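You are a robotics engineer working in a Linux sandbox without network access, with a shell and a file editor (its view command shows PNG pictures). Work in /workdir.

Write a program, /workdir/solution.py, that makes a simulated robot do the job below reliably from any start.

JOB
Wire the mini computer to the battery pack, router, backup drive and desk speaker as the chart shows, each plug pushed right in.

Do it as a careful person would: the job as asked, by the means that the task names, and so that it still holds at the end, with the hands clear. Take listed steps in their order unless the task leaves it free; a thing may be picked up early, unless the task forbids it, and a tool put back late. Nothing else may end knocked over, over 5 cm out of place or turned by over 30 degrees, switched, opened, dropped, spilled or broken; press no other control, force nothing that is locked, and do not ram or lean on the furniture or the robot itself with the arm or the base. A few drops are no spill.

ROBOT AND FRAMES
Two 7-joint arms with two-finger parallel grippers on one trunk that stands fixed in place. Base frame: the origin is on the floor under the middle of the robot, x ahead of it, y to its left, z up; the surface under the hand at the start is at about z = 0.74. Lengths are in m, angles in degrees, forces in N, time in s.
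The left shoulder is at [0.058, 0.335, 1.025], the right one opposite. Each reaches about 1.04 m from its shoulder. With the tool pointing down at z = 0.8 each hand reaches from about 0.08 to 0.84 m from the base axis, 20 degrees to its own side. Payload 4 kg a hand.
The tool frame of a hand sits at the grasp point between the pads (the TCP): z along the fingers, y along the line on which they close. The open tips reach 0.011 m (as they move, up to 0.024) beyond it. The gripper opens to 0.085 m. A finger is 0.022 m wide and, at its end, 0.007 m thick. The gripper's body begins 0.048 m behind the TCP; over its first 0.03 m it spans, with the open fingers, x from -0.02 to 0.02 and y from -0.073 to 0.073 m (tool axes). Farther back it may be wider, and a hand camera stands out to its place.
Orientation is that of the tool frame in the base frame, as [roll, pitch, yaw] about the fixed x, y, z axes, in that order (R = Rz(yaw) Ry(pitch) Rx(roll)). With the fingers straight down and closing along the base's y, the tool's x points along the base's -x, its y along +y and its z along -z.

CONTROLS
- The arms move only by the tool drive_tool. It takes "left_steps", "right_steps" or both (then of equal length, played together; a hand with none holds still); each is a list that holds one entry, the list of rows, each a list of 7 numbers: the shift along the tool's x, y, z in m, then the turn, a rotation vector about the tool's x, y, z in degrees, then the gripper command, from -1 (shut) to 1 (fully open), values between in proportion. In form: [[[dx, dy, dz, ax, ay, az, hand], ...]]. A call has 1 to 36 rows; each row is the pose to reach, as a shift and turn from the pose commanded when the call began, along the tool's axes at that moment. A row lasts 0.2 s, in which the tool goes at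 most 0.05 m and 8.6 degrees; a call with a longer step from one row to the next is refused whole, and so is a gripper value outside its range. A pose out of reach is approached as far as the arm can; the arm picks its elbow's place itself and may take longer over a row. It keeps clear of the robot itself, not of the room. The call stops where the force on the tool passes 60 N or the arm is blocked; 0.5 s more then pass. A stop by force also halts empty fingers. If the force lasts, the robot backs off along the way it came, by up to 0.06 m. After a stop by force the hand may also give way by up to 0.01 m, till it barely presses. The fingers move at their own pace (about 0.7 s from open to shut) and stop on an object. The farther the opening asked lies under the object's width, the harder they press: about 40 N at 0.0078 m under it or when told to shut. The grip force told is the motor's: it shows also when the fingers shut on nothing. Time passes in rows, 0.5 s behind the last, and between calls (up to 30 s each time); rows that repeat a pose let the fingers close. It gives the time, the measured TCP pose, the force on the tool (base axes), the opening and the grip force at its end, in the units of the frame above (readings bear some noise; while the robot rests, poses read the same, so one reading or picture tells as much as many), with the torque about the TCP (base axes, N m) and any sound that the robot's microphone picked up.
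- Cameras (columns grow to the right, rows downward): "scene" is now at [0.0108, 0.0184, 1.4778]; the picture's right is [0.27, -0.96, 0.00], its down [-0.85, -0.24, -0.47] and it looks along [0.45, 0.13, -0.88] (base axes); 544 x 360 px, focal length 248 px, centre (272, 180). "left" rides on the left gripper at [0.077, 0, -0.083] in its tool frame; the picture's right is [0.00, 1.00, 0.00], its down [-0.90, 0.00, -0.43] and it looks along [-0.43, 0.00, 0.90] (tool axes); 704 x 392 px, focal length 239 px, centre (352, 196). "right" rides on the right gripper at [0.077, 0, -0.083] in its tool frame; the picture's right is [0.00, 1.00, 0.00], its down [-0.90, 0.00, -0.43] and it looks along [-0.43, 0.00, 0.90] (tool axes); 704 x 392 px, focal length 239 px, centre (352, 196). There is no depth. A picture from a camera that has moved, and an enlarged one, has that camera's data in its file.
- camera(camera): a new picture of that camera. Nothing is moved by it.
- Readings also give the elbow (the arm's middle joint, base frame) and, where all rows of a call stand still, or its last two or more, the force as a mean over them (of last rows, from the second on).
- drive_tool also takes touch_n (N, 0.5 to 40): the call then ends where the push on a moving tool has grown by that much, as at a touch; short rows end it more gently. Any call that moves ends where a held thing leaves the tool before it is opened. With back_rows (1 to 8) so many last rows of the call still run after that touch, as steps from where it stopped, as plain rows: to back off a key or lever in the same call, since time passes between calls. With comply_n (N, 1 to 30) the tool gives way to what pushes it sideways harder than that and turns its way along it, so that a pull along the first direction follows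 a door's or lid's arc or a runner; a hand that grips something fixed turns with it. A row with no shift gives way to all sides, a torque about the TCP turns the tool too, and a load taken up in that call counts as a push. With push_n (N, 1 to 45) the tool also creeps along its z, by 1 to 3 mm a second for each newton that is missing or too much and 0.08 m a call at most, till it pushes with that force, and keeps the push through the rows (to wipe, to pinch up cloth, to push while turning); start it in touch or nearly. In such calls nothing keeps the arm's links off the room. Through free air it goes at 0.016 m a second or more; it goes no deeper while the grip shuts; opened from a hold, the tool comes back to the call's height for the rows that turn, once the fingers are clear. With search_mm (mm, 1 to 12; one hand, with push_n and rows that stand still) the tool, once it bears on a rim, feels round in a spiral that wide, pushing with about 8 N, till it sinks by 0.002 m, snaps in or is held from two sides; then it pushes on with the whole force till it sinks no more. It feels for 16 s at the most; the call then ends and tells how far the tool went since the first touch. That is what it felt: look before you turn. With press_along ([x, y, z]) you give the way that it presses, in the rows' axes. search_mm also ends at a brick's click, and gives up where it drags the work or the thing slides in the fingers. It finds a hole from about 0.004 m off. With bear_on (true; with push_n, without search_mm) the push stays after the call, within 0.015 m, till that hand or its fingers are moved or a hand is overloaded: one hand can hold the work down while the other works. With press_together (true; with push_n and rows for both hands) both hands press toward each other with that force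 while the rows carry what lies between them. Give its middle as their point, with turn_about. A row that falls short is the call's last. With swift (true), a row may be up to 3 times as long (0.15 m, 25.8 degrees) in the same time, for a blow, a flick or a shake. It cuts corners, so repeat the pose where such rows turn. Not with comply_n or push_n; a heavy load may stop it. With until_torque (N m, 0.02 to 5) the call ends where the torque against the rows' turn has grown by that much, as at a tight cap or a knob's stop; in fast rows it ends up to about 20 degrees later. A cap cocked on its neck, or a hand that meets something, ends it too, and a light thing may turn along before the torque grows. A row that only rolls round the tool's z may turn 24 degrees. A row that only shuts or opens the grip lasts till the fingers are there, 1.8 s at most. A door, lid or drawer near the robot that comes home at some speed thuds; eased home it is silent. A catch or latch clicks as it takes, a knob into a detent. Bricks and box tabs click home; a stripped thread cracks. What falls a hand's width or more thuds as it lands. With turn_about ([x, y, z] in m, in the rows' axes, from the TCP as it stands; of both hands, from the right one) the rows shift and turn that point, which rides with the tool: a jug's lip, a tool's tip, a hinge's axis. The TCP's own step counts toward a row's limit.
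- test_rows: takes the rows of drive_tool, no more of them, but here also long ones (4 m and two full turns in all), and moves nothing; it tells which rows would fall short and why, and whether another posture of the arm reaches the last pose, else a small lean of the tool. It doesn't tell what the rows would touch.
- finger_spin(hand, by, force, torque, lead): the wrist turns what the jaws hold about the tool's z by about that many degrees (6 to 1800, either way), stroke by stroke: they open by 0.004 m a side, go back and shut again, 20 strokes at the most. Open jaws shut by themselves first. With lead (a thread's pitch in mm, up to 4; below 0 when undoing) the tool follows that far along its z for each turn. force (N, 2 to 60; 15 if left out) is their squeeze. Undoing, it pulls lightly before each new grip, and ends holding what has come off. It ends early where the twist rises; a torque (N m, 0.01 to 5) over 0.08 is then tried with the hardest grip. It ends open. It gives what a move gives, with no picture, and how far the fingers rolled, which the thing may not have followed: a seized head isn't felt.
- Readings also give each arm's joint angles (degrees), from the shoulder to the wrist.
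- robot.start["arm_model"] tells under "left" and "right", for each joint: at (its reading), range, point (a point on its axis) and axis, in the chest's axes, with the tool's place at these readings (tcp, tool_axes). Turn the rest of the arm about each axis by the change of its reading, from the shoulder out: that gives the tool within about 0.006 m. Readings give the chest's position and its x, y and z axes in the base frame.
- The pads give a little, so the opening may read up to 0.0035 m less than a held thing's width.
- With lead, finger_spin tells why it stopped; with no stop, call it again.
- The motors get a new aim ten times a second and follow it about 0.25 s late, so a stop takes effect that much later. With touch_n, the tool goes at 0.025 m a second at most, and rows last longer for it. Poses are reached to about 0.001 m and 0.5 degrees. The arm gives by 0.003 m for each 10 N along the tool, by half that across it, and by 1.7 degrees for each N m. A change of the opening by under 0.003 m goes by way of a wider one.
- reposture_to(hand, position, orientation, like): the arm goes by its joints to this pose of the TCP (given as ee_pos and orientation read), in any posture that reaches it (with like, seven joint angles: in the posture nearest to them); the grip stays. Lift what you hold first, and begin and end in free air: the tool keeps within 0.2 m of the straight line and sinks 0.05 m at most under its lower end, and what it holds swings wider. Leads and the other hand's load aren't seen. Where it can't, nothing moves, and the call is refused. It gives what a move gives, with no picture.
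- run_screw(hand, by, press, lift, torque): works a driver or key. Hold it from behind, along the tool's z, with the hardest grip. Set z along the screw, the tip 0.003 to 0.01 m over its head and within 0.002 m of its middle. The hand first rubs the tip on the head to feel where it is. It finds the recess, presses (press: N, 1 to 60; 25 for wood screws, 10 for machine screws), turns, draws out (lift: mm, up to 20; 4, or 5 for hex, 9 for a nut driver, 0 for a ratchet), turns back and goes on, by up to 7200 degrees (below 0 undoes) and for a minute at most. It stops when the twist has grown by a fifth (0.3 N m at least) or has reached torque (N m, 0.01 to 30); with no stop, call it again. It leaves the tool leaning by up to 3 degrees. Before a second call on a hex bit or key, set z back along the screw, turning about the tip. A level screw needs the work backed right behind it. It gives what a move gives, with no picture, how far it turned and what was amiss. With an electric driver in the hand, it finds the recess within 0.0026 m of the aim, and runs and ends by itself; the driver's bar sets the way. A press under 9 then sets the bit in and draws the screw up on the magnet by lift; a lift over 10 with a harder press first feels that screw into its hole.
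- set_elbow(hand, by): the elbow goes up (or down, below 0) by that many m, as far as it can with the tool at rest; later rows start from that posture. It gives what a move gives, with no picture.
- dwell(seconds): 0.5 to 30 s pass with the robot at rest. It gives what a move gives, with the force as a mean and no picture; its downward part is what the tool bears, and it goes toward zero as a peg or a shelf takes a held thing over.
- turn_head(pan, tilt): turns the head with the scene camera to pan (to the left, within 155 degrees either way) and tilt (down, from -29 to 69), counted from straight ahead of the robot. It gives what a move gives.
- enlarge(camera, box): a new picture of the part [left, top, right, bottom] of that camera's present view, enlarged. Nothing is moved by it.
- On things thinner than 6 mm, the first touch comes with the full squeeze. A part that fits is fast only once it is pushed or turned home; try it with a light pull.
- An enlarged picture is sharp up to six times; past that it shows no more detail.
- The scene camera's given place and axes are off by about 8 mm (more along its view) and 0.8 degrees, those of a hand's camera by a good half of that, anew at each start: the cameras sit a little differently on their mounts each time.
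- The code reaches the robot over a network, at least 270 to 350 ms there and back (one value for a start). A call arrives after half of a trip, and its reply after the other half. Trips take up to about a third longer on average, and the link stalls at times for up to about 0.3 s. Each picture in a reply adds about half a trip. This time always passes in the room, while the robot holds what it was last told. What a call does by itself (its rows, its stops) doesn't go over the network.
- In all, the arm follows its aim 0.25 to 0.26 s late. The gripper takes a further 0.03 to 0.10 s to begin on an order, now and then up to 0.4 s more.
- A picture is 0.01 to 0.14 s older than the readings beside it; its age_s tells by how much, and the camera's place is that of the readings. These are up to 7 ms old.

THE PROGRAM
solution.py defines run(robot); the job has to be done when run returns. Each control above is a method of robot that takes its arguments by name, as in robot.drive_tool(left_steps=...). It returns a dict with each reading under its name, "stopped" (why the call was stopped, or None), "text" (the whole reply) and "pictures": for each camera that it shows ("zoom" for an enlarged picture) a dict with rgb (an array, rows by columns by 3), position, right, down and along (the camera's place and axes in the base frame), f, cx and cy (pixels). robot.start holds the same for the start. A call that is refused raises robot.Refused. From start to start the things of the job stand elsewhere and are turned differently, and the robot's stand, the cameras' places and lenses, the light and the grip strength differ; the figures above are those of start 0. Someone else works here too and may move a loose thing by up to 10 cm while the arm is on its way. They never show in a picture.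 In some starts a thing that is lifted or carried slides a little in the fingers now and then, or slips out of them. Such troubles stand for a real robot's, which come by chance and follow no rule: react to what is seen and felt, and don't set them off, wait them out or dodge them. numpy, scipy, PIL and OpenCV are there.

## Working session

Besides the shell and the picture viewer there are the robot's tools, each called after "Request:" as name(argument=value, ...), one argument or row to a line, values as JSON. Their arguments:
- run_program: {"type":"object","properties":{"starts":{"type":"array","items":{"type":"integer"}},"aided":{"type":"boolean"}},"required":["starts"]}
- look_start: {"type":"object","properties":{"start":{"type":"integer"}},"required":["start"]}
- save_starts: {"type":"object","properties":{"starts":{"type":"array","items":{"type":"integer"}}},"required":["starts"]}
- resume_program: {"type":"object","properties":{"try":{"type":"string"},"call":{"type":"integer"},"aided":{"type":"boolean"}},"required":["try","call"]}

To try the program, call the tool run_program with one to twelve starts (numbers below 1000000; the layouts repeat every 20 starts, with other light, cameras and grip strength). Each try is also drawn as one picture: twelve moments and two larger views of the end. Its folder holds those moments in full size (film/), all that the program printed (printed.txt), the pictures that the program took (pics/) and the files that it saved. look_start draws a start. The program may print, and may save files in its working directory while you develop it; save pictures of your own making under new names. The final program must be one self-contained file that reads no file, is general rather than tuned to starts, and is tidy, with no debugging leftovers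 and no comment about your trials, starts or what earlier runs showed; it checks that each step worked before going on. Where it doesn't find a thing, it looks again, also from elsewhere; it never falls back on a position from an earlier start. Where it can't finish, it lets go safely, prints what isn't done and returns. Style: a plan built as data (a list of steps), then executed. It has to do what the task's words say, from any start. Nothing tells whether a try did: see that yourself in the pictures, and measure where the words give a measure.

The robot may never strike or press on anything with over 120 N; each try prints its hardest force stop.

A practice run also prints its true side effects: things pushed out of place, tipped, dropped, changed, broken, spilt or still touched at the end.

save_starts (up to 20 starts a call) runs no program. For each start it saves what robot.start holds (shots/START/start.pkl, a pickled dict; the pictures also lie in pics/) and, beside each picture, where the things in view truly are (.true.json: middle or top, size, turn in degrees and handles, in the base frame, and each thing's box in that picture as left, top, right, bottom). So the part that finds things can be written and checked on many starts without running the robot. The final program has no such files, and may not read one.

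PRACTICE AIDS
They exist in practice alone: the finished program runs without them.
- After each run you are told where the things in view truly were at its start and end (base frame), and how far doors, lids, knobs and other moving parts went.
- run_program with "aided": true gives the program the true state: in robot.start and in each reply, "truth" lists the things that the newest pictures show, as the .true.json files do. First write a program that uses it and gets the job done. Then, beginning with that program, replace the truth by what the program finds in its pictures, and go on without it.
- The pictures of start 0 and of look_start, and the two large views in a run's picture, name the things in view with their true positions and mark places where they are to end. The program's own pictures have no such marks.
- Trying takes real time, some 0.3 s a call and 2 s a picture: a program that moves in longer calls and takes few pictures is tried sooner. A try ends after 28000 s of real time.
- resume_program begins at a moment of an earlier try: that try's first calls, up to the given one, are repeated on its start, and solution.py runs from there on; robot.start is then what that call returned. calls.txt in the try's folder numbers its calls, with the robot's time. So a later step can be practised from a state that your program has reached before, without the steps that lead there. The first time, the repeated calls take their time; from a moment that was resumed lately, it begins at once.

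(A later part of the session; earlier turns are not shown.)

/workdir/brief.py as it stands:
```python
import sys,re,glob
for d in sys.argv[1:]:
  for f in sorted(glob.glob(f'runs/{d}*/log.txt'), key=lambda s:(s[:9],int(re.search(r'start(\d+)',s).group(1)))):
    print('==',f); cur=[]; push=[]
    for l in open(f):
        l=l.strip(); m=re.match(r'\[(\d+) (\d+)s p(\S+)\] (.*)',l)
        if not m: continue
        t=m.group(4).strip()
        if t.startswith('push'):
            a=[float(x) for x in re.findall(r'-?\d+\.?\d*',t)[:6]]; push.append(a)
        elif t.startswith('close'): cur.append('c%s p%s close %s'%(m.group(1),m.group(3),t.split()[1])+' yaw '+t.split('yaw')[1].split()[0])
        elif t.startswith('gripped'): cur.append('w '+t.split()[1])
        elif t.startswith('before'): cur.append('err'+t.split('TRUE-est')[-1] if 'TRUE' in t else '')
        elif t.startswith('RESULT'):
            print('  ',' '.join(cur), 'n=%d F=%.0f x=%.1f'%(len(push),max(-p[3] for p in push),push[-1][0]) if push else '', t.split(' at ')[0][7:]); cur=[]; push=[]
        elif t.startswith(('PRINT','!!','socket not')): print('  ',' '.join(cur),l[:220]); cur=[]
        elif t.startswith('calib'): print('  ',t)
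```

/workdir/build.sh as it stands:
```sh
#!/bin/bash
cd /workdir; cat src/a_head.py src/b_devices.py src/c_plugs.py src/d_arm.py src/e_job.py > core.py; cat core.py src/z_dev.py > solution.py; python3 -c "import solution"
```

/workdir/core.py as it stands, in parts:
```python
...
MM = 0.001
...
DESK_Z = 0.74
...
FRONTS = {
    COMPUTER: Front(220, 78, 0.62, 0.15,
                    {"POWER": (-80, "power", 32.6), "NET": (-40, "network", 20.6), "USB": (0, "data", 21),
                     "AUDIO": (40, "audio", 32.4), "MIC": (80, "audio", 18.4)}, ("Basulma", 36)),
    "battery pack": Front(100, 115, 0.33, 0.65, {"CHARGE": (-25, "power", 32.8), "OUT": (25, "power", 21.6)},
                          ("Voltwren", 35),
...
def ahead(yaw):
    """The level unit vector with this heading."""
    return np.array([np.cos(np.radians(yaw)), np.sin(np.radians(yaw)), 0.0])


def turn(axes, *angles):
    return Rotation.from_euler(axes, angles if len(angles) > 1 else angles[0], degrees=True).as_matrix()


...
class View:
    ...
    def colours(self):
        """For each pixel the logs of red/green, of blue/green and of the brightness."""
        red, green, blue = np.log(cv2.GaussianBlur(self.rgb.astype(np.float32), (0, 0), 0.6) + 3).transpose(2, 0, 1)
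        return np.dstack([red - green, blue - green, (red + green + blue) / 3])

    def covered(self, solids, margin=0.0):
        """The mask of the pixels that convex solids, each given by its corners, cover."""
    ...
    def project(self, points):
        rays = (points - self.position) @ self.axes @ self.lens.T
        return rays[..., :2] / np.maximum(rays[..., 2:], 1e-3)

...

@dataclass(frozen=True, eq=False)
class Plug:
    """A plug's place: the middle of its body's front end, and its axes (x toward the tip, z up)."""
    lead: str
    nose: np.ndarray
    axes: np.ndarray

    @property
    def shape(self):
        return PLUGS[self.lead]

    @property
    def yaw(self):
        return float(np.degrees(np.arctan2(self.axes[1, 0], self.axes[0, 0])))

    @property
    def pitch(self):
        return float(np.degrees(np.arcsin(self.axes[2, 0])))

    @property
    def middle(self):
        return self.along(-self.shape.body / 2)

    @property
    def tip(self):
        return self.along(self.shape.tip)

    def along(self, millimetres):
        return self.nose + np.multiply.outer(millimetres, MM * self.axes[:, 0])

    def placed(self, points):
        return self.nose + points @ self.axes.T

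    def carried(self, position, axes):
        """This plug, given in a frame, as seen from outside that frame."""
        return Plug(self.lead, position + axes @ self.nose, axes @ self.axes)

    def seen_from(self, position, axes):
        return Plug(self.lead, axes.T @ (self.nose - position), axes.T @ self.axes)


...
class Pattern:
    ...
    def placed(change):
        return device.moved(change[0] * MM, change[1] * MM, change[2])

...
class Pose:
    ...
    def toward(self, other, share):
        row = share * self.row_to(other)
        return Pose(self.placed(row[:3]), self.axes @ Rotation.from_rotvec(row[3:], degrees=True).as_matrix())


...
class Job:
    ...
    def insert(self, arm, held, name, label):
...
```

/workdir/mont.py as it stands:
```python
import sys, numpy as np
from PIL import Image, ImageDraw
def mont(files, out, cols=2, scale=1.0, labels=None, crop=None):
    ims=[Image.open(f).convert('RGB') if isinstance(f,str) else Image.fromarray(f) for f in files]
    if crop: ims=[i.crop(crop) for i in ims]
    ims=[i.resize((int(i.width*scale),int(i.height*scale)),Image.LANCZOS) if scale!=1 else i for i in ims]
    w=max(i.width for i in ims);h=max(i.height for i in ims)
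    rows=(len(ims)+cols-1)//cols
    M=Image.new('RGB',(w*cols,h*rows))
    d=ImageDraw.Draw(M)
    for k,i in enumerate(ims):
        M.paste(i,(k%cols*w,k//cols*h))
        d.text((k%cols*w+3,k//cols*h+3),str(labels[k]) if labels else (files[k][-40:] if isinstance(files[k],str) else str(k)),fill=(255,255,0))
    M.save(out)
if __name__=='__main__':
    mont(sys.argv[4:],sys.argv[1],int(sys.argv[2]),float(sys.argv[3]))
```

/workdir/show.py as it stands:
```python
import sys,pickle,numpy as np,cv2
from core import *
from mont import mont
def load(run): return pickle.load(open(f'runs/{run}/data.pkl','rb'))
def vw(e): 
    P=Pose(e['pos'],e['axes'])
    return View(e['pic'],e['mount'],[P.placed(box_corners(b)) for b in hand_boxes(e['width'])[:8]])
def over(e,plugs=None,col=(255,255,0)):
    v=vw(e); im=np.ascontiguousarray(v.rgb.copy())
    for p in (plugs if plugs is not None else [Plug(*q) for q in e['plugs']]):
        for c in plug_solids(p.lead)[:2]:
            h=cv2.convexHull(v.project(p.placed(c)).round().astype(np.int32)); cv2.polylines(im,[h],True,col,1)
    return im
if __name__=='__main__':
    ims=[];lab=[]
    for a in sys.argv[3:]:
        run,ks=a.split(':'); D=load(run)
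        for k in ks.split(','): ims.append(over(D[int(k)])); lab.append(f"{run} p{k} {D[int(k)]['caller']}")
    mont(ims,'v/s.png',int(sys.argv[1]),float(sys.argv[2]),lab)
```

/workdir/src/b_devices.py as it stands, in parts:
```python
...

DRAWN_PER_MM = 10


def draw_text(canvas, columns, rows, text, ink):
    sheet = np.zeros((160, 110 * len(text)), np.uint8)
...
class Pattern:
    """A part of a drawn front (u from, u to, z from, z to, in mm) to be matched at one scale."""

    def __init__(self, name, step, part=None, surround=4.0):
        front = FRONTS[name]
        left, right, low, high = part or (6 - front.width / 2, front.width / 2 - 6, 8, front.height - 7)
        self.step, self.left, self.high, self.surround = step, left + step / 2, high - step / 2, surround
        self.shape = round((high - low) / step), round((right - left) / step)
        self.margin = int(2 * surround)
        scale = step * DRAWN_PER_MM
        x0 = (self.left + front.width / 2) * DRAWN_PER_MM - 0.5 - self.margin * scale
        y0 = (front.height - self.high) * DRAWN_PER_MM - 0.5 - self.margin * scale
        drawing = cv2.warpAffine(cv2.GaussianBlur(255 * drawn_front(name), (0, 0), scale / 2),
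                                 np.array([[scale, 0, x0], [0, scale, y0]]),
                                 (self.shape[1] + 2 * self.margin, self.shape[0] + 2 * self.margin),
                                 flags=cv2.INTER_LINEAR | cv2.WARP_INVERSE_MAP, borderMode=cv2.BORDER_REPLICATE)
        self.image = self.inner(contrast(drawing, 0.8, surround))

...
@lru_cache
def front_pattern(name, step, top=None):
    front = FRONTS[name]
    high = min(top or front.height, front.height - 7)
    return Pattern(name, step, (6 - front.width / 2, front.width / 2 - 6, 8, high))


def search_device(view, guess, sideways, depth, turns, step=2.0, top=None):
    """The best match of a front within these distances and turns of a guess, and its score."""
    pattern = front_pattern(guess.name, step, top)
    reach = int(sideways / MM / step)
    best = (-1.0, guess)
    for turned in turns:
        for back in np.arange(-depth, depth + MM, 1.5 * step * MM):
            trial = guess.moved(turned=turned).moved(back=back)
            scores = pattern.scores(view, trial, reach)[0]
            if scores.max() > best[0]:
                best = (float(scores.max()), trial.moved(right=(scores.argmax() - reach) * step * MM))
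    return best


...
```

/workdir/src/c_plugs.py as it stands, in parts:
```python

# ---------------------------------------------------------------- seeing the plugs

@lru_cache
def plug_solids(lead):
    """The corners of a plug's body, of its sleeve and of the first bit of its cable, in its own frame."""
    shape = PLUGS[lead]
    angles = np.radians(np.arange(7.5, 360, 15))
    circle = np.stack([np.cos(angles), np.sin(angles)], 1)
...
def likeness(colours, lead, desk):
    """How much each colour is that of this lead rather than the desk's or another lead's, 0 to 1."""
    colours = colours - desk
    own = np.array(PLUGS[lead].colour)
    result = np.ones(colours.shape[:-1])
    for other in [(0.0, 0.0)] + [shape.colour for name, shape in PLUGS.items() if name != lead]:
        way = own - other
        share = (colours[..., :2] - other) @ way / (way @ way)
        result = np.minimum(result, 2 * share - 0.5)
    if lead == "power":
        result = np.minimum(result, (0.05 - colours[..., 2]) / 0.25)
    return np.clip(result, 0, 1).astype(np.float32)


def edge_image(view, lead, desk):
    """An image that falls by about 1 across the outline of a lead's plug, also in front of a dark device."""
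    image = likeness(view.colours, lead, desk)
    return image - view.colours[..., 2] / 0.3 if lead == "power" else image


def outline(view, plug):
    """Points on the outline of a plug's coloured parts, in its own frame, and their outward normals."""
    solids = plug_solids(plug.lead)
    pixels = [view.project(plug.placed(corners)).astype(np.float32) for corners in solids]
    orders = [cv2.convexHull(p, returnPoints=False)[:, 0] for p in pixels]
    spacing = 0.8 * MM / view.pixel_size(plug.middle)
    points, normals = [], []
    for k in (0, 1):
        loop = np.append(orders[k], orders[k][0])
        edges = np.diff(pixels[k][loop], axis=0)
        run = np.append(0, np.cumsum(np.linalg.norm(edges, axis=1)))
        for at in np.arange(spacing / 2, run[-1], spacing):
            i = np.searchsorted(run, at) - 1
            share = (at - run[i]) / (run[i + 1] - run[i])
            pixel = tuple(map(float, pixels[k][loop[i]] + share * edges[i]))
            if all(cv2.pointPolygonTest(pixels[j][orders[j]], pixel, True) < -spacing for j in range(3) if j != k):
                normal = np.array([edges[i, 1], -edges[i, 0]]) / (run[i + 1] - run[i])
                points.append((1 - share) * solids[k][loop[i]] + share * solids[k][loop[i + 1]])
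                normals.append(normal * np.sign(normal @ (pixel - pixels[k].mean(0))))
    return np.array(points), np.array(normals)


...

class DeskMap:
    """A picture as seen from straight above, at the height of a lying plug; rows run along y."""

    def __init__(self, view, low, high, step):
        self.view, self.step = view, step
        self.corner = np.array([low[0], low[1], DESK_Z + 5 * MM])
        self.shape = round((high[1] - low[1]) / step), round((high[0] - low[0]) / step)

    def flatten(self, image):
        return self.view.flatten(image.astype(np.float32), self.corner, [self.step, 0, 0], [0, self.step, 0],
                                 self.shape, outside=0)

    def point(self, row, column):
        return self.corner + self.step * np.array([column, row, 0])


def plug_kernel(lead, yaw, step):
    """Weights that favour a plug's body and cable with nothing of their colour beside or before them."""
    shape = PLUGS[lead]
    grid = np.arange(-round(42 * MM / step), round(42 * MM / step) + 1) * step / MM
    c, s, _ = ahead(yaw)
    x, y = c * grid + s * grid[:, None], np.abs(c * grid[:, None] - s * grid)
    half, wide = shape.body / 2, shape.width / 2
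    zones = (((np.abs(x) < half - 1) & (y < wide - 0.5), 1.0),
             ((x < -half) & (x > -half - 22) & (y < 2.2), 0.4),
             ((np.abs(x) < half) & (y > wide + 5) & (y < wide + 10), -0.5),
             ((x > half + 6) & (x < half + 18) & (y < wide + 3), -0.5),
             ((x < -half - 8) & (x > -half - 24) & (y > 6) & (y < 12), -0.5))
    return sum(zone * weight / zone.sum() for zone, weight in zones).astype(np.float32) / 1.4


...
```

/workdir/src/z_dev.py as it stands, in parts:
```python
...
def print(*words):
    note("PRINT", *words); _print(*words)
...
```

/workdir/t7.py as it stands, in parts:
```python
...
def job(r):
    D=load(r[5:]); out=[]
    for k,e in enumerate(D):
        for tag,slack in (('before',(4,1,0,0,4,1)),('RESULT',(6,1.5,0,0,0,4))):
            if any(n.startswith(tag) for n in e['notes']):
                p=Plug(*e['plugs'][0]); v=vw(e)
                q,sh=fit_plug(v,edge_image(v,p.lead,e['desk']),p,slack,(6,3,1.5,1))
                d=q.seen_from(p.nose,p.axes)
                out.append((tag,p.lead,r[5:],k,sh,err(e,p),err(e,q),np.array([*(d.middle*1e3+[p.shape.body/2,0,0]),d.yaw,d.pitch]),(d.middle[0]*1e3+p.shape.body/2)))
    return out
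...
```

View /workdir/v/s.png

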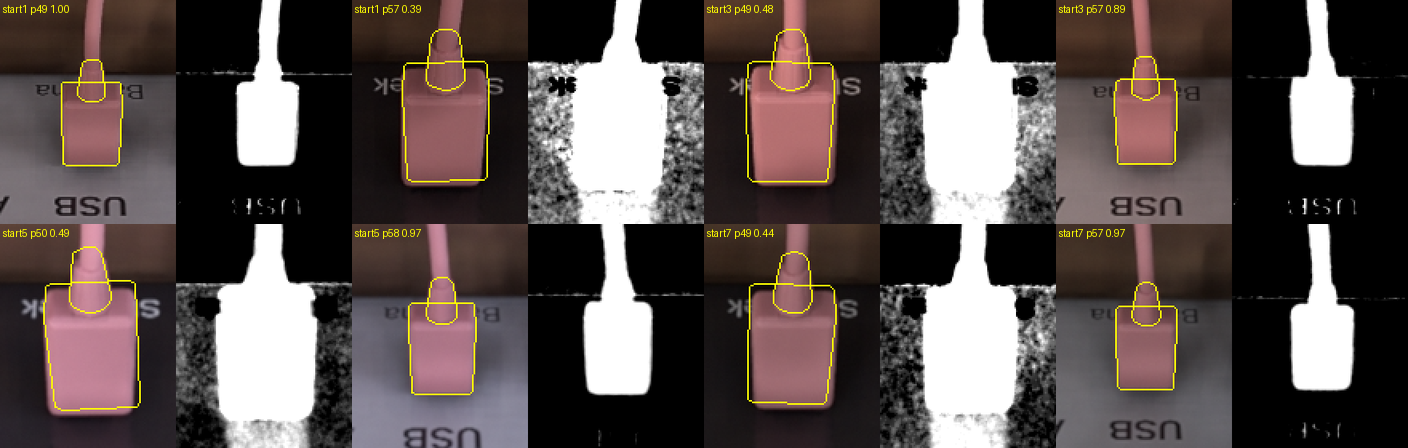

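```bash
cd /workdir && python3 - <<'E'
import re
s=open('src/c_plugs.py').read()
s=s.replace('''    if lead == "power":
        result = np.minimum(result, (0.05 - colours[..., 2]) / 0.25)
''','''    if lead == "power":
        result = np.minimum(result, (0.05 - colours[..., 2]) / 0.25)
    if lead == "data":
        result = np.minimum(result, (colours[..., 2] + 0.2) / 0.45)
''')
open('src/c_plugs.py','w').write(s)
E
./build.sh && cat > t10.py <<'E'
from show import *
import glob,re,collections
runs=sorted(glob.glob('runs/009*')+glob.glob('runs/01[01]*'),key=lambda s:int(re.search(r'start(\d+)',s).group(1)))
B=collections.defaultdict(list)
for r in runs:
    for e in load(r[5:]):
        if e['plugs'] and e['desk'] is not None:
            p=Plug(*e['plugs'][0]); v=vw(e); c=v.project(p.placed(np.array([-0.017,0,p.shape.height*MM/2]))).astype(int)
            try: B[p.lead,e['notes'][0].split()[0] if e['caller']!='locate' else 'seat'].append(v.colours[c[1],c[0],2]-e['desk'][2])
            except IndexError: pass
for k in sorted(B): print(k,np.percentile(B[k],[0,10,50,90,100]).round(2))
E
python3 t10.py | grep -E "data|power"; python3 t7.py | cut -c1-170
```

```text
('data', 'before') [-0.35 -0.24 -0.08  0.03  0.33]
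('data', 'carried') [-0.21 -0.16 -0.05  0.1   0.31]
('data', 'close') [0.38 0.51 0.6  0.74 0.81]
('data', 'grasped') [-0.42 -0.31 -0.04  0.14  0.22]
('data', 'in') [-0.34 -0.21 -0.13  0.01  0.34]
('data', 'seat') [-0.6   0.45  0.58  0.68  0.75]
('power', 'before') [-1.72 -1.53 -1.1  -0.87 -0.79]
('power', 'carried') [-1.44 -1.25 -1.1  -0.96 -0.89]
('power', 'close') [-0.87 -0.79 -0.65 -0.51 -0.45]
('power', 'grasped') [-1.38 -1.22 -0.94 -0.78 -0.71]
('power', 'in') [-1.65 -1.53 -1.22 -1.01 -0.84]
('power', 'seat') [-0.93 -0.85 -0.68 -0.53 -0.34]
before power 39 share min/med 0.65 0.83 change mean [-0.3  0.6  0.  -0.2 -0. ] sd [0.5 0.7 0.  0.4 0.8] max [1.4 2.2 0.  1.2 1.8]
before network 32 share min/med 0.59 1.00 change mean [ 0.4  0.5 -0.  -0.1 -1.5] sd [0.6 0.6 0.  0.4 0.8] max [1.5 2.  0.  1.5 5. ]
     009_start3 39 0.64 true-held [ 0.4 -0.4 -0.4 -0.1 -3. ] fit-held [-0.2  0.6 -0.  -1.5 -5. ]
     011_start7 39 1.00 true-held [-7.2  0.1  1.3 -0.9  4.1] fit-held [-5.   1.3 -0.  -0.1  3.5]
     010_start9 31 0.99 true-held [-2.6  0.3  0.  -0.  -0. ] fit-held [-2.5  0.5 -0.   0.  -2.3]
     010_start10 39 1.00 true-held [ 6.3  0.4  2.3 -0.6  4.1] fit-held [ 7.9  0.5  0.  -0.4  5.8]
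     010_start19 31 1.00 true-held [-3.3  0.4  0.2 -0.1 -0.1] fit-held [-1.5  0.5  0.  -0.2 -1.5]
before data 41 share min/med 0.28 0.49 change mean [ 0.1  0.2 -0.   0.5 -0. ] sd [0.6 0.7 0.  1.1 0.7] max [1.7 1.8 0.  3.6 2.2]
     010_start0 55 0.46 true-held [-0.6 -0.3  0.8  0.2 -0.1] fit-held [ 0.2  1.5 -0.  -0.9  0.2]
     009_start1 47 0.45 true-held [-0.1  0.   1.6 -1.1  0.7] fit-held [ 1.4  1.  -0.  -0.1  0.9]
     009_start1 55 0.48 true-held [-0.4  0.2 -0.  -0.4  0.3] fit-held [0.3 0.4 0.  0.8 0.6]
     010_start2 47 0.49 true-held [-0.5 -0.3  0.3 -0.3 -0. ] fit-held [ 0.5  0.4  0.  -0.1  0.3]
     010_start2 55 0.44 true-held [-0.4 -0.2  0.4  0.2  0.2] fit-held [ 0.6  0.1 -0.   0.3 -0. ]
     009_start3 55 0.48 true-held [ 0.3 -0.3 -0.6  0.7  2.8] fit-held [-0.1 -0.3 -0.   0.2  2.2]
     010_start4 47 0.45 true-held [-0.4  0.1 -0.3  0.9  0.1] fit-held [ 0.   0.5 -0.   1.  -0.7]
     011_start5 48 0.46 true-held [-1.4 -0.   0.  -1.   0.1] fit-held [-0.2 -0.1 -0.  -0.6 -0.8]
     011_start5 56 0.45 true-held [-0.9  0.5  0.1 -0.8  0.8] fit-held [0.6 0.1 0.  0.  0.1]
     010_start6 47 0.28 true-held [ 0.3  0.3 -0.3 -0.2 -0.1] fit-held [-0.2 -0.   0.  -0.1 -0.5]
     011_start8 55 0.45 true-held [ 0.7 -0.2 -0.1  0.3  0. ] fit-held [-0.4 -0.7 -0.  -0.2 -0.5]
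     010_start9 47 0.48 true-held [-0.2 -0.3 -0.4 -0.3 -0.2] fit-held [-1.7 -0.9  0.   3.1 -0.3]
     010_start10 47 0.42 true-held [ 1.3 -0.4 -0.2  0.2  0. ] fit-held [-0.2 -0.3 -0.   2.  -0.9]
     010_start10 55 0.44 true-held [ 0.1 -0.4  0.3 -0.8 -0.1] fit-held [-1.1 -0.  -0.   0.1 -0.3]
     011_start12 55 0.46 true-held [-0.2  0.2  0.7  0.2  0.1] fit-held [ 0.3  0.9  0.   0.7 -0.1]
     011_start13 47 0.47 true-held [ 0.2  0.1 -0.  -0.  -0. ] fit-held [0.1 1.5 0.  0.  0. ]
     011_start13 59 0.48 true-held [-0.4  0.4 -0.4  0.5  0.2] fit-held [-0.2  1.8 -0.  -1.3 -0.3]
     011_start13 67 0.43 true-held [ 0.7  0.4  0.8  0.7 -0.3] fit-held [ 0.6  0.7 -0.   0.7 -0.4]
     011_start14 47 0.46 true-held [-0.6 -0.1  0.6 -0.1 -0.1] fit-held [ 0.2  0.9 -0.  -0.2 -0.6]
     010_start16 55 0.49 true-held [-1.2  0.3  0.1  0.2 -0. ] fit-held [ 0.4 -0.   0.   0.5 -0.6]
     011_start17 47 0.47 true-held [ 0.2 -0.1 -0.3  0.3 -0. ] fit-held [ 0.3 -0.6  0.  -0.  -0.8]
     011_start17 55 0.49 true-held [-0.7 -0.3  0.7  0.4 -0. ] fit-held [ 0.6 -0.4  0.   0.5  0.2]
     011_start18 47 0.48 true-held [ 0.2 -0.3  0.3  0.8 -0. ] fit-held [-0.  -0.1 -0.   3.4 -0.7]
before audio 37 share min/med 0.60 0.92 change mean [ 0.2  0.5  0.   0.4 -0.5] sd [0.6 0.7 0.  0.8 0.8] max [1.7 1.8 0.  3.3 2.5]
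     010_start10 71 0.95 true-held [ 3.4 -0.6 -0.2  1.4 -9.2] fit-held [  2.2  -0.2  -0.   -2.4 -11.3]
RESULT power 39 share min/med 0.89 1.00 change mean [ 0.7 -0.   0.  -0.3  0. ] sd [0.5 0.2 0.  0.5 0. ] max [1.6 0.5 0.  2.1 0. ]
RESULT network 37 share min/med 0.67 1.00 change mean [-0.2  0.4  0.  -1.4  0. ] sd [0.5 0.6 0.  2.3 0. ] max [1.4 2.3 0.  6.6 0. ]
     011_start5 33 1.00 true-held [-10.5  -2.3  -2.    6.6   5. ] fit-held [-10.8  -3.4   0.    7.5   0. ]
RESULT data 39 share min/med 0.82 1.00 change mean [-0.1 -0.   0.   0.2  0. ] sd [0.4 0.2 0.  0.4 0. ] max [1.  0.4 0.  1.4 0. ]
     011_start13 49 0.00 true-held [-10.3   4.4 -35.    6.    0. ] fit-held [-0.  0.  0. -0.  0.]
RESULT audio 31 share min/med 1.00 1.00 change mean [ 0.6 -0.1  0.   0.1  0. ] sd [0.5 0.2 0.  0.4 0. ] max [1.5 0.5 0.  0.8 0. ]
     010_start10 73 0.00 true-held [-10.9   1.6 -34.   36.2   0. ] fit-held [ 0.  0.  0. -0.  0.]
```

```bash
cd /workdir && python3 - <<'E'
s=open('src/c_plugs.py').read()
s=s.replace('''    if lead == "data":
        result = np.minimum(result, (colours[..., 2] + 0.2) / 0.45)
''','')
a=s.index('def edge_image'); b=s.index('def outline')
s=s[:a]+'''def edge_image(view, plug, desk):
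    """An image that falls by about 1 across a plug's outline, also in front of a dark or glossy device."""
    image, brightness = likeness(view.colours, plug.lead, desk), view.colours[..., 2]
    if plug.lead == "power":
        return image - brightness / 0.3
    body = view.covered([plug.placed(plug_solids(plug.lead)[0])])
    return np.minimum(image, np.maximum((brightness - np.median(brightness[body]) + 0.9) / 0.5, 0))


'''+s[b:]
open('src/c_plugs.py','w').write(s)
E
./build.sh; sed -i 's/edge_image(v,p.lead,/edge_image(v,p,/' t7.py;  python3 t7.py | cut -c1-170 | head -40
```

```text
before power 39 share min/med 0.65 0.83 change mean [-0.3  0.6  0.  -0.2 -0. ] sd [0.5 0.7 0.  0.4 0.8] max [1.4 2.2 0.  1.2 1.8]
before network 32 share min/med 0.49 0.58 change mean [ 0.3  0.3  0.  -0.2 -1.9] sd [0.8 0.7 0.  0.9 3. ] max [ 2.2  1.5  0.   2.8 18.2]
     009_start3 39 0.62 true-held [ 0.4 -0.4 -0.4 -0.1 -3. ] fit-held [-0.2  0.6 -0.  -1.6 -5. ]
     011_start7 39 0.69 true-held [-7.2  0.1  1.3 -0.9  4.1] fit-held [-4.9  0.9 -0.  -1.5  3.5]
     010_start9 31 0.55 true-held [-2.6  0.3  0.  -0.  -0. ] fit-held [-2.6  0.2 -0.  -0.4 -2.1]
     010_start10 39 0.71 true-held [ 6.3  0.4  2.3 -0.6  4.1] fit-held [8.2 0.1 0.  2.2 4.5]
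     011_start14 39 0.49 true-held [-0.8 -1.2  0.1 -2.2  0.1] fit-held [ -2.2  -0.6   0.   -0.8 -18.2]
     010_start19 31 0.65 true-held [-3.3  0.4  0.2 -0.1 -0.1] fit-held [-1.5  0.4 -0.  -0.3 -1.4]
before data 41 share min/med 0.41 0.66 change mean [0.1 0.3 0.  0.1 0.6] sd [0.6 0.7 0.  1.6 0.8] max [1.6 1.8 0.  5.4 2.9]
     010_start6 47 0.41 true-held [ 0.3  0.3 -0.3 -0.2 -0.1] fit-held [-0.2 -0.1 -0.  -0.8 -0.7]
before audio 37 share min/med 0.37 0.52 change mean [ 0.3  0.5  0.   0.6 -0.9] sd [0.6 0.7 0.  1.  1.3] max [1.7 2.  0.  4.9 5.7]
     009_start1 63 0.47 true-held [ 0.8 -0.5  0.1  0.5  0.2] fit-held [ 0.3  1.1  0.   0.5 -0.4]
     011_start7 63 0.49 true-held [-0.5  0.3  0.8  0.3 -0.4] fit-held [ 0.9  0.6 -0.  -0.1 -0.5]
     011_start8 71 0.49 true-held [ 1.8 -0.4 -0.5  0.   0.2] fit-held [ 0.  -0.9  0.   0.3 -1.6]
     010_start9 63 0.37 true-held [ 1.3  0.3  0.5  0.3 -0. ] fit-held [ 1.1 -0.2 -0.  -0.  -5.7]
     010_start9 71 0.49 true-held [ 1.3 -0.3 -0.3  1.3  0.8] fit-held [ 0.2  0.7  0.   1.6 -4.3]
     010_start10 63 0.49 true-held [ 1.1  0.1  0.4 -0.4  0.1] fit-held [-0.7 -0.   0.  -0.3 -0.7]
     010_start10 71 0.46 true-held [ 3.4 -0.6 -0.2  1.4 -9.2] fit-held [ 0.1 -1.2 -0.   1.6 -4.8]
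     011_start12 63 0.43 true-held [ 0.2  0.2 -0.4 -0.4 -0.1] fit-held [-0.9  2.   0.   4.9  0.2]
     011_start14 71 0.49 true-held [ 1.4 -0.1 -0.3 -0.5  0. ] fit-held [ 1.5  0.4  0.  -0.1 -1.2]
     011_start15 71 0.46 true-held [ 1.4 -0.3  0.5 -0.1  0. ] fit-held [ 0.8 -0.3 -0.   0.2 -1.9]
     011_start18 63 0.47 true-held [1.4 0.6 0.1 0.8 0.2] fit-held [ 1.5  0.8  0.   0.8 -0.1]
RESULT power 39 share min/med 0.89 1.00 change mean [ 0.7 -0.   0.  -0.3  0. ] sd [0.5 0.2 0.  0.5 0. ] max [1.6 0.5 0.  2.1 0. ]
RESULT network 37 share min/med 0.67 1.00 change mean [-0.2  0.4  0.  -1.4  0. ] sd [0.5 0.6 0.  2.3 0. ] max [1.4 2.4 0.  6.4 0. ]
     011_start5 33 1.00 true-held [-10.5  -2.3  -2.    6.6   5. ] fit-held [-10.8  -3.4   0.    7.6   0. ]
RESULT data 39 share min/med 0.85 1.00 change mean [-0.1 -0.   0.   0.2  0. ] sd [0.3 0.2 0.  0.4 0. ] max [1.1 0.4 0.  1.4 0. ]
     011_start13 49 0.18 true-held [-10.3   4.4 -35.    6.    0. ] fit-held [ -3.5   1.5   0.  -20.3   0. ]
RESULT audio 31 share min/med 1.00 1.00 change mean [ 0.6 -0.1  0.   0.1  0. ] sd [0.5 0.2 0.  0.3 0. ] max [1.5 0.5 0.  0.8 0. ]
     010_start10 73 0.00 true-held [-10.9   1.6 -34.   36.2   0. ] fit-held [ 0.  0.  0. -0.  0.]
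```

```bash
cd /workdir && cp -r src src_v1b && python3 - <<'E'
s=open('src/c_plugs.py').read()
a=s.index('def edge_image'); b=s.index('def outline')
s=s[:a]+'''def edge_image(view, lead, desk, shaded):
    """An image that falls by about 1 across the outline of a lead's plug, also in front of a dark device."""
    image, brightness = likeness(view.colours, lead, desk), view.colours[..., 2] - desk[2]
    if lead == "power":
        return image - brightness / 0.3
    if lead == "data" and not shaded:   # pink that is darker than the desk is then a mirror image
        return np.clip((brightness + 0.2) / 0.45, 0, image)
    return image


'''+s[b:]
a=s.index('class DeskMap'); b=s.index('def plug_kernel')
s=s[:a]+'''class DeskMap:
    """A picture as seen from straight above, at the height of a lying plug; rows run along y."""

    def __init__(self, view, low, high, step):
        self.view, self.step = view, step
        self.corner = np.array([low[0], low[1], DESK_Z + 5 * MM])
        self.shape = round((high[1] - low[1]) / step), round((high[0] - low[0]) / step)

    def flatten(self, image, outside=0):
        return self.view.flatten(image.astype(np.float32), self.corner, [self.step, 0, 0], [0, self.step, 0],
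                                 self.shape, outside)

    def point(self, row, column):
        return self.corner + self.step * np.array([column, row, 0])

    def read(self, flat, points):
        """The values of a flattened image at an array of points."""
        places = (points - self.corner)[..., 1::-1] / self.step
        return ndimage.map_coordinates(flat, np.moveaxis(places, -1, 0), order=1)


def desk_colour(view, computer):
    """The usual colour of the desk before the devices."""
    patch = DeskMap(view, (computer.x - 0.2, computer.y - 0.35), (computer.x - 0.03, computer.y + 0.35), 3 * MM)
    colours = patch.flatten(view.colours).reshape(-1, 3)
    return np.median(colours[colours[:, 2] > 1], 0)


'''+s[b:]
s=s.rstrip('\n')+'''


@dataclass(frozen=True, eq=False)
class Hold:
    """A place on a lying lead for the fingers: its point, its heading and the lead's width there."""
    point: np.ndarray
    yaw: float
    width: float

    @property
    def opening(self):
        return self.width + 0.012

    @property
    def room_needed(self):
        return self.opening / 2 + 0.009


def body_hold(plug):
    return Hold(plug.along(-HOLD_BACK), plug.yaw, plug.shape.width * MM)


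class Surroundings:
    """How much room other cables and plugs leave round a lying plug, in a picture from above it."""

    def __init__(self, view, plug, images):
        self.plug = plug
        self.map = DeskMap(view, plug.middle - 0.2, plug.middle + 0.2, MM)
        self.cable = self.trace(cv2.GaussianBlur(self.map.flatten(images[plug.lead]), (0, 0), 1.5))
        taken = self.map.flatten(np.max(list(images.values()), 0), outside=1) > 0.5
        points = self.map.point(0, 0) + MM * np.dstack([*np.indices(self.map.shape)[::-1], np.zeros(self.map.shape)])
        local = (points - plug.nose) @ plug.axes / MM
        own = (np.abs(local[..., 1]) < plug.shape.width / 2 + 3) & (local[..., 0] < plug.shape.tip + 3)
        taken &= ~(own & (local[..., 0] > -plug.shape.body - plug.shape.sleeve - 3))
        for hold in self.cable:
            taken &= np.linalg.norm(points - hold.point, axis=2) > 7 * MM
        self.room = ndimage.distance_transform_edt(~ndimage.binary_opening(taken, np.ones((2, 2)))) * MM
        self.room = self.room if taken.any() else np.ones(self.map.shape)

    def trace(self, own):
        """Holds along the plug's own cable, from the sleeve on."""
        shape = self.plug.shape
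        holds = [Hold(self.plug.along(-shape.body - shape.sleeve), self.plug.yaw, CABLE_WIDTH)]
        while len(holds) < 22:
            yaws = holds[-1].yaw + np.arange(-16, 17, 2)
            rays = holds[-1].point - np.array([np.outer([4, 8, 12], MM * ahead(yaw)) for yaw in yaws])
            seen = self.map.read(own, rays).mean(1) - 0.004 * np.abs(yaws - holds[-1].yaw)
            step = holds[-1].point - 6 * MM * ahead(yaws[seen.argmax()])
            holds.append(Hold(step, yaws[seen.argmax()], CABLE_WIDTH))
        return holds

    def spare(self, hold):
        """How much more room there is round a hold than the fingers need."""
        span = hold.point + np.outer([-9, 0, 6], MM * ahead(hold.yaw))
        return self.map.read(self.room, span).min() - hold.room_needed

    def spare_to_lift(self, plug):
        """The same for a plug that is to be lifted, whose tip must come up freely as well."""
        tip = plug.along(np.array([0, plug.shape.tip]))
        return min(self.spare(body_hold(plug)), self.map.read(self.room, tip).min() - 0.011)

    def freest_hold(self):
        """The hold nearest to the plug that has room enough, else the one with the most."""
        holds = [body_hold(self.plug), *self.cable[3:14]]
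        return max(holds, key=lambda hold: min(self.spare(hold), 2 * MM))

    def better_place(self, hold, suits, toward):
        """Where to slide the plug by a hold: a place that suits, has room and is near, best toward a point."""
        def cost(shift, plug):
            way = self.map.read(self.room, hold.point + np.outer(np.linspace(0, 1, 24), shift))
            crossing = min(way[0], hold.room_needed) - way.min()
            cramped = 0.012 - self.spare_to_lift(plug)
            return (np.linalg.norm(shift) + 0.4 * abs(plug.middle[1] - toward[1])
                    + 10 * max(cramped, 0) + 6 * max(crossing, 0))

        turned = turn("z", np.clip(self.plug.yaw, -30, 30) - self.plug.yaw)
        places = []
        for shift in map(np.array, product(np.arange(-12, 13) / 100, np.arange(-12, 13) / 100, [0.0])):
            plug = self.plug.carried(hold.point + shift - turned @ hold.point, turned)
            if np.linalg.norm(shift) > 0.015:
                places.append((cost(shift, plug) + (not suits(plug)), plug))
        return min(places, key=lambda place: place[0])[1]
'''
s=s.replace('''# ---------------------------------------------------------------- seeing the plugs

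''','''# ---------------------------------------------------------------- seeing the plugs

CABLE_WIDTH = 0.0045
HOLD_BACK = 16.0    # mm from the front of a plug's body to the middle of the fingers


''')
open('src/c_plugs.py','w').write(s)

s=open('src/b_devices.py').read()
a=s.index('@lru_cache\ndef front_pattern'); b=s.index('@lru_cache\ndef socket_pattern')
t=s[a:b].replace('''def front_pattern(name, step, top=None):
    front = FRONTS[name]
    high = min(top or front.height, front.height - 7)
    return Pattern(name, step, (6 - front.width / 2, front.width / 2 - 6, 8, high))''','''def front_pattern(name, step, band):
    front = FRONTS[name]
    return Pattern(name, step, (6 - front.width / 2, front.width / 2 - 6, band[0], min(band[1], front.height - 7)))''')
t=t.replace('step=2.0, top=None','step=2.0, band=WHOLE_FRONT').replace('step, top=None','step, band=WHOLE_FRONT').replace('step, top)','step, band)')
s=s[:a]+t+s[b:]
s=s.replace('DRAWN_PER_MM = 10\n','''DRAWN_PER_MM = 10
WHOLE_FRONT = (8, 150)      # heights in mm of the part of a front that is matched
ABOVE_PLUGS = (50, 95)
''')
s=s.replace('''    def __init__(self, name, step, part=None, surround=4.0):
        front = FRONTS[name]
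        left, right, low, high = part or (6 - front.width / 2, front.width / 2 - 6, 8, front.height - 7)
''','''    def __init__(self, name, step, part, surround=4.0):
        front = FRONTS[name]
        left, right, low, high = part
''')
open('src/b_devices.py','w').write(s)
E
python3 - <<'E'
import json,glob,numpy as np,pickle
import sys; sys.path.insert(0,'/workdir')
import os; os.chdir('/workdir')
for k in range(20):
    f=sorted(glob.glob(f'shots/{k}/**/*scene*.true.json',recursive=True))[0]
    T=json.load(open(f)); T=T if isinstance(T,list) else T.get('things',T)
    if k==0: print(T[0])
    break
E
grep -h "survey" runs/01[01]*/log.txt | awk '{print $(NF-3)}' | sort -n | head -5; grep -c . runs/010_start19/log.txt; python3 brief.py 010_start19 | tail -8 | cut -c1-220
```

```text
{'name': 'power lead', 'centre': [0.385, 0.35, 0.742], 'corners': [[0.308, 0.363, 0.742], [0.443, 0.257, 0.746], [0.491, 0.321, 0.746], [0.347, 0.419, 0.742]], 'top_z': 0.746, 'box': [188, 143, 242, 185]}
0.656
0.666
0.681
0.686
0.707
145
   c120 p36 close 0.989 yaw 3.5 w 0.0146 err [-0.8  0.3 -0.1] yaw -0.2 tilt 90 n=7 F=9 x=13.6 router LAN True
   c153 p44 close 0.993 yaw -17.0 w 0.0169 err [-1.9 -0.2  0.2] yaw 0.4 tilt 90 n=5 F=10 x=8.5 backup drive USB True
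   c184 p52 close 0.983 yaw -3.8 w 0.0172 err [-0.5 -0.1  0.3] yaw -0.2 tilt 91 n=6 F=12 x=9.3 mini computer USB True
   c214 p60 close 0.995 yaw -15.3 [215 357s p60] PRINT TROUBLE the right arm fell short of its aim
   c223 p63 close 0.995 yaw -15.3 [224 372s p63] PRINT TROUBLE the right arm fell short of its aim
   c232 p66 close 0.995 yaw -15.4 [233 386s p66] PRINT TROUBLE the right arm fell short of its aim
   c241 p69 close 0.996 yaw -15.3 [242 401s p69] PRINT TROUBLE the right arm fell short of its aim
    [245 406s p69] PRINT seated 6
```

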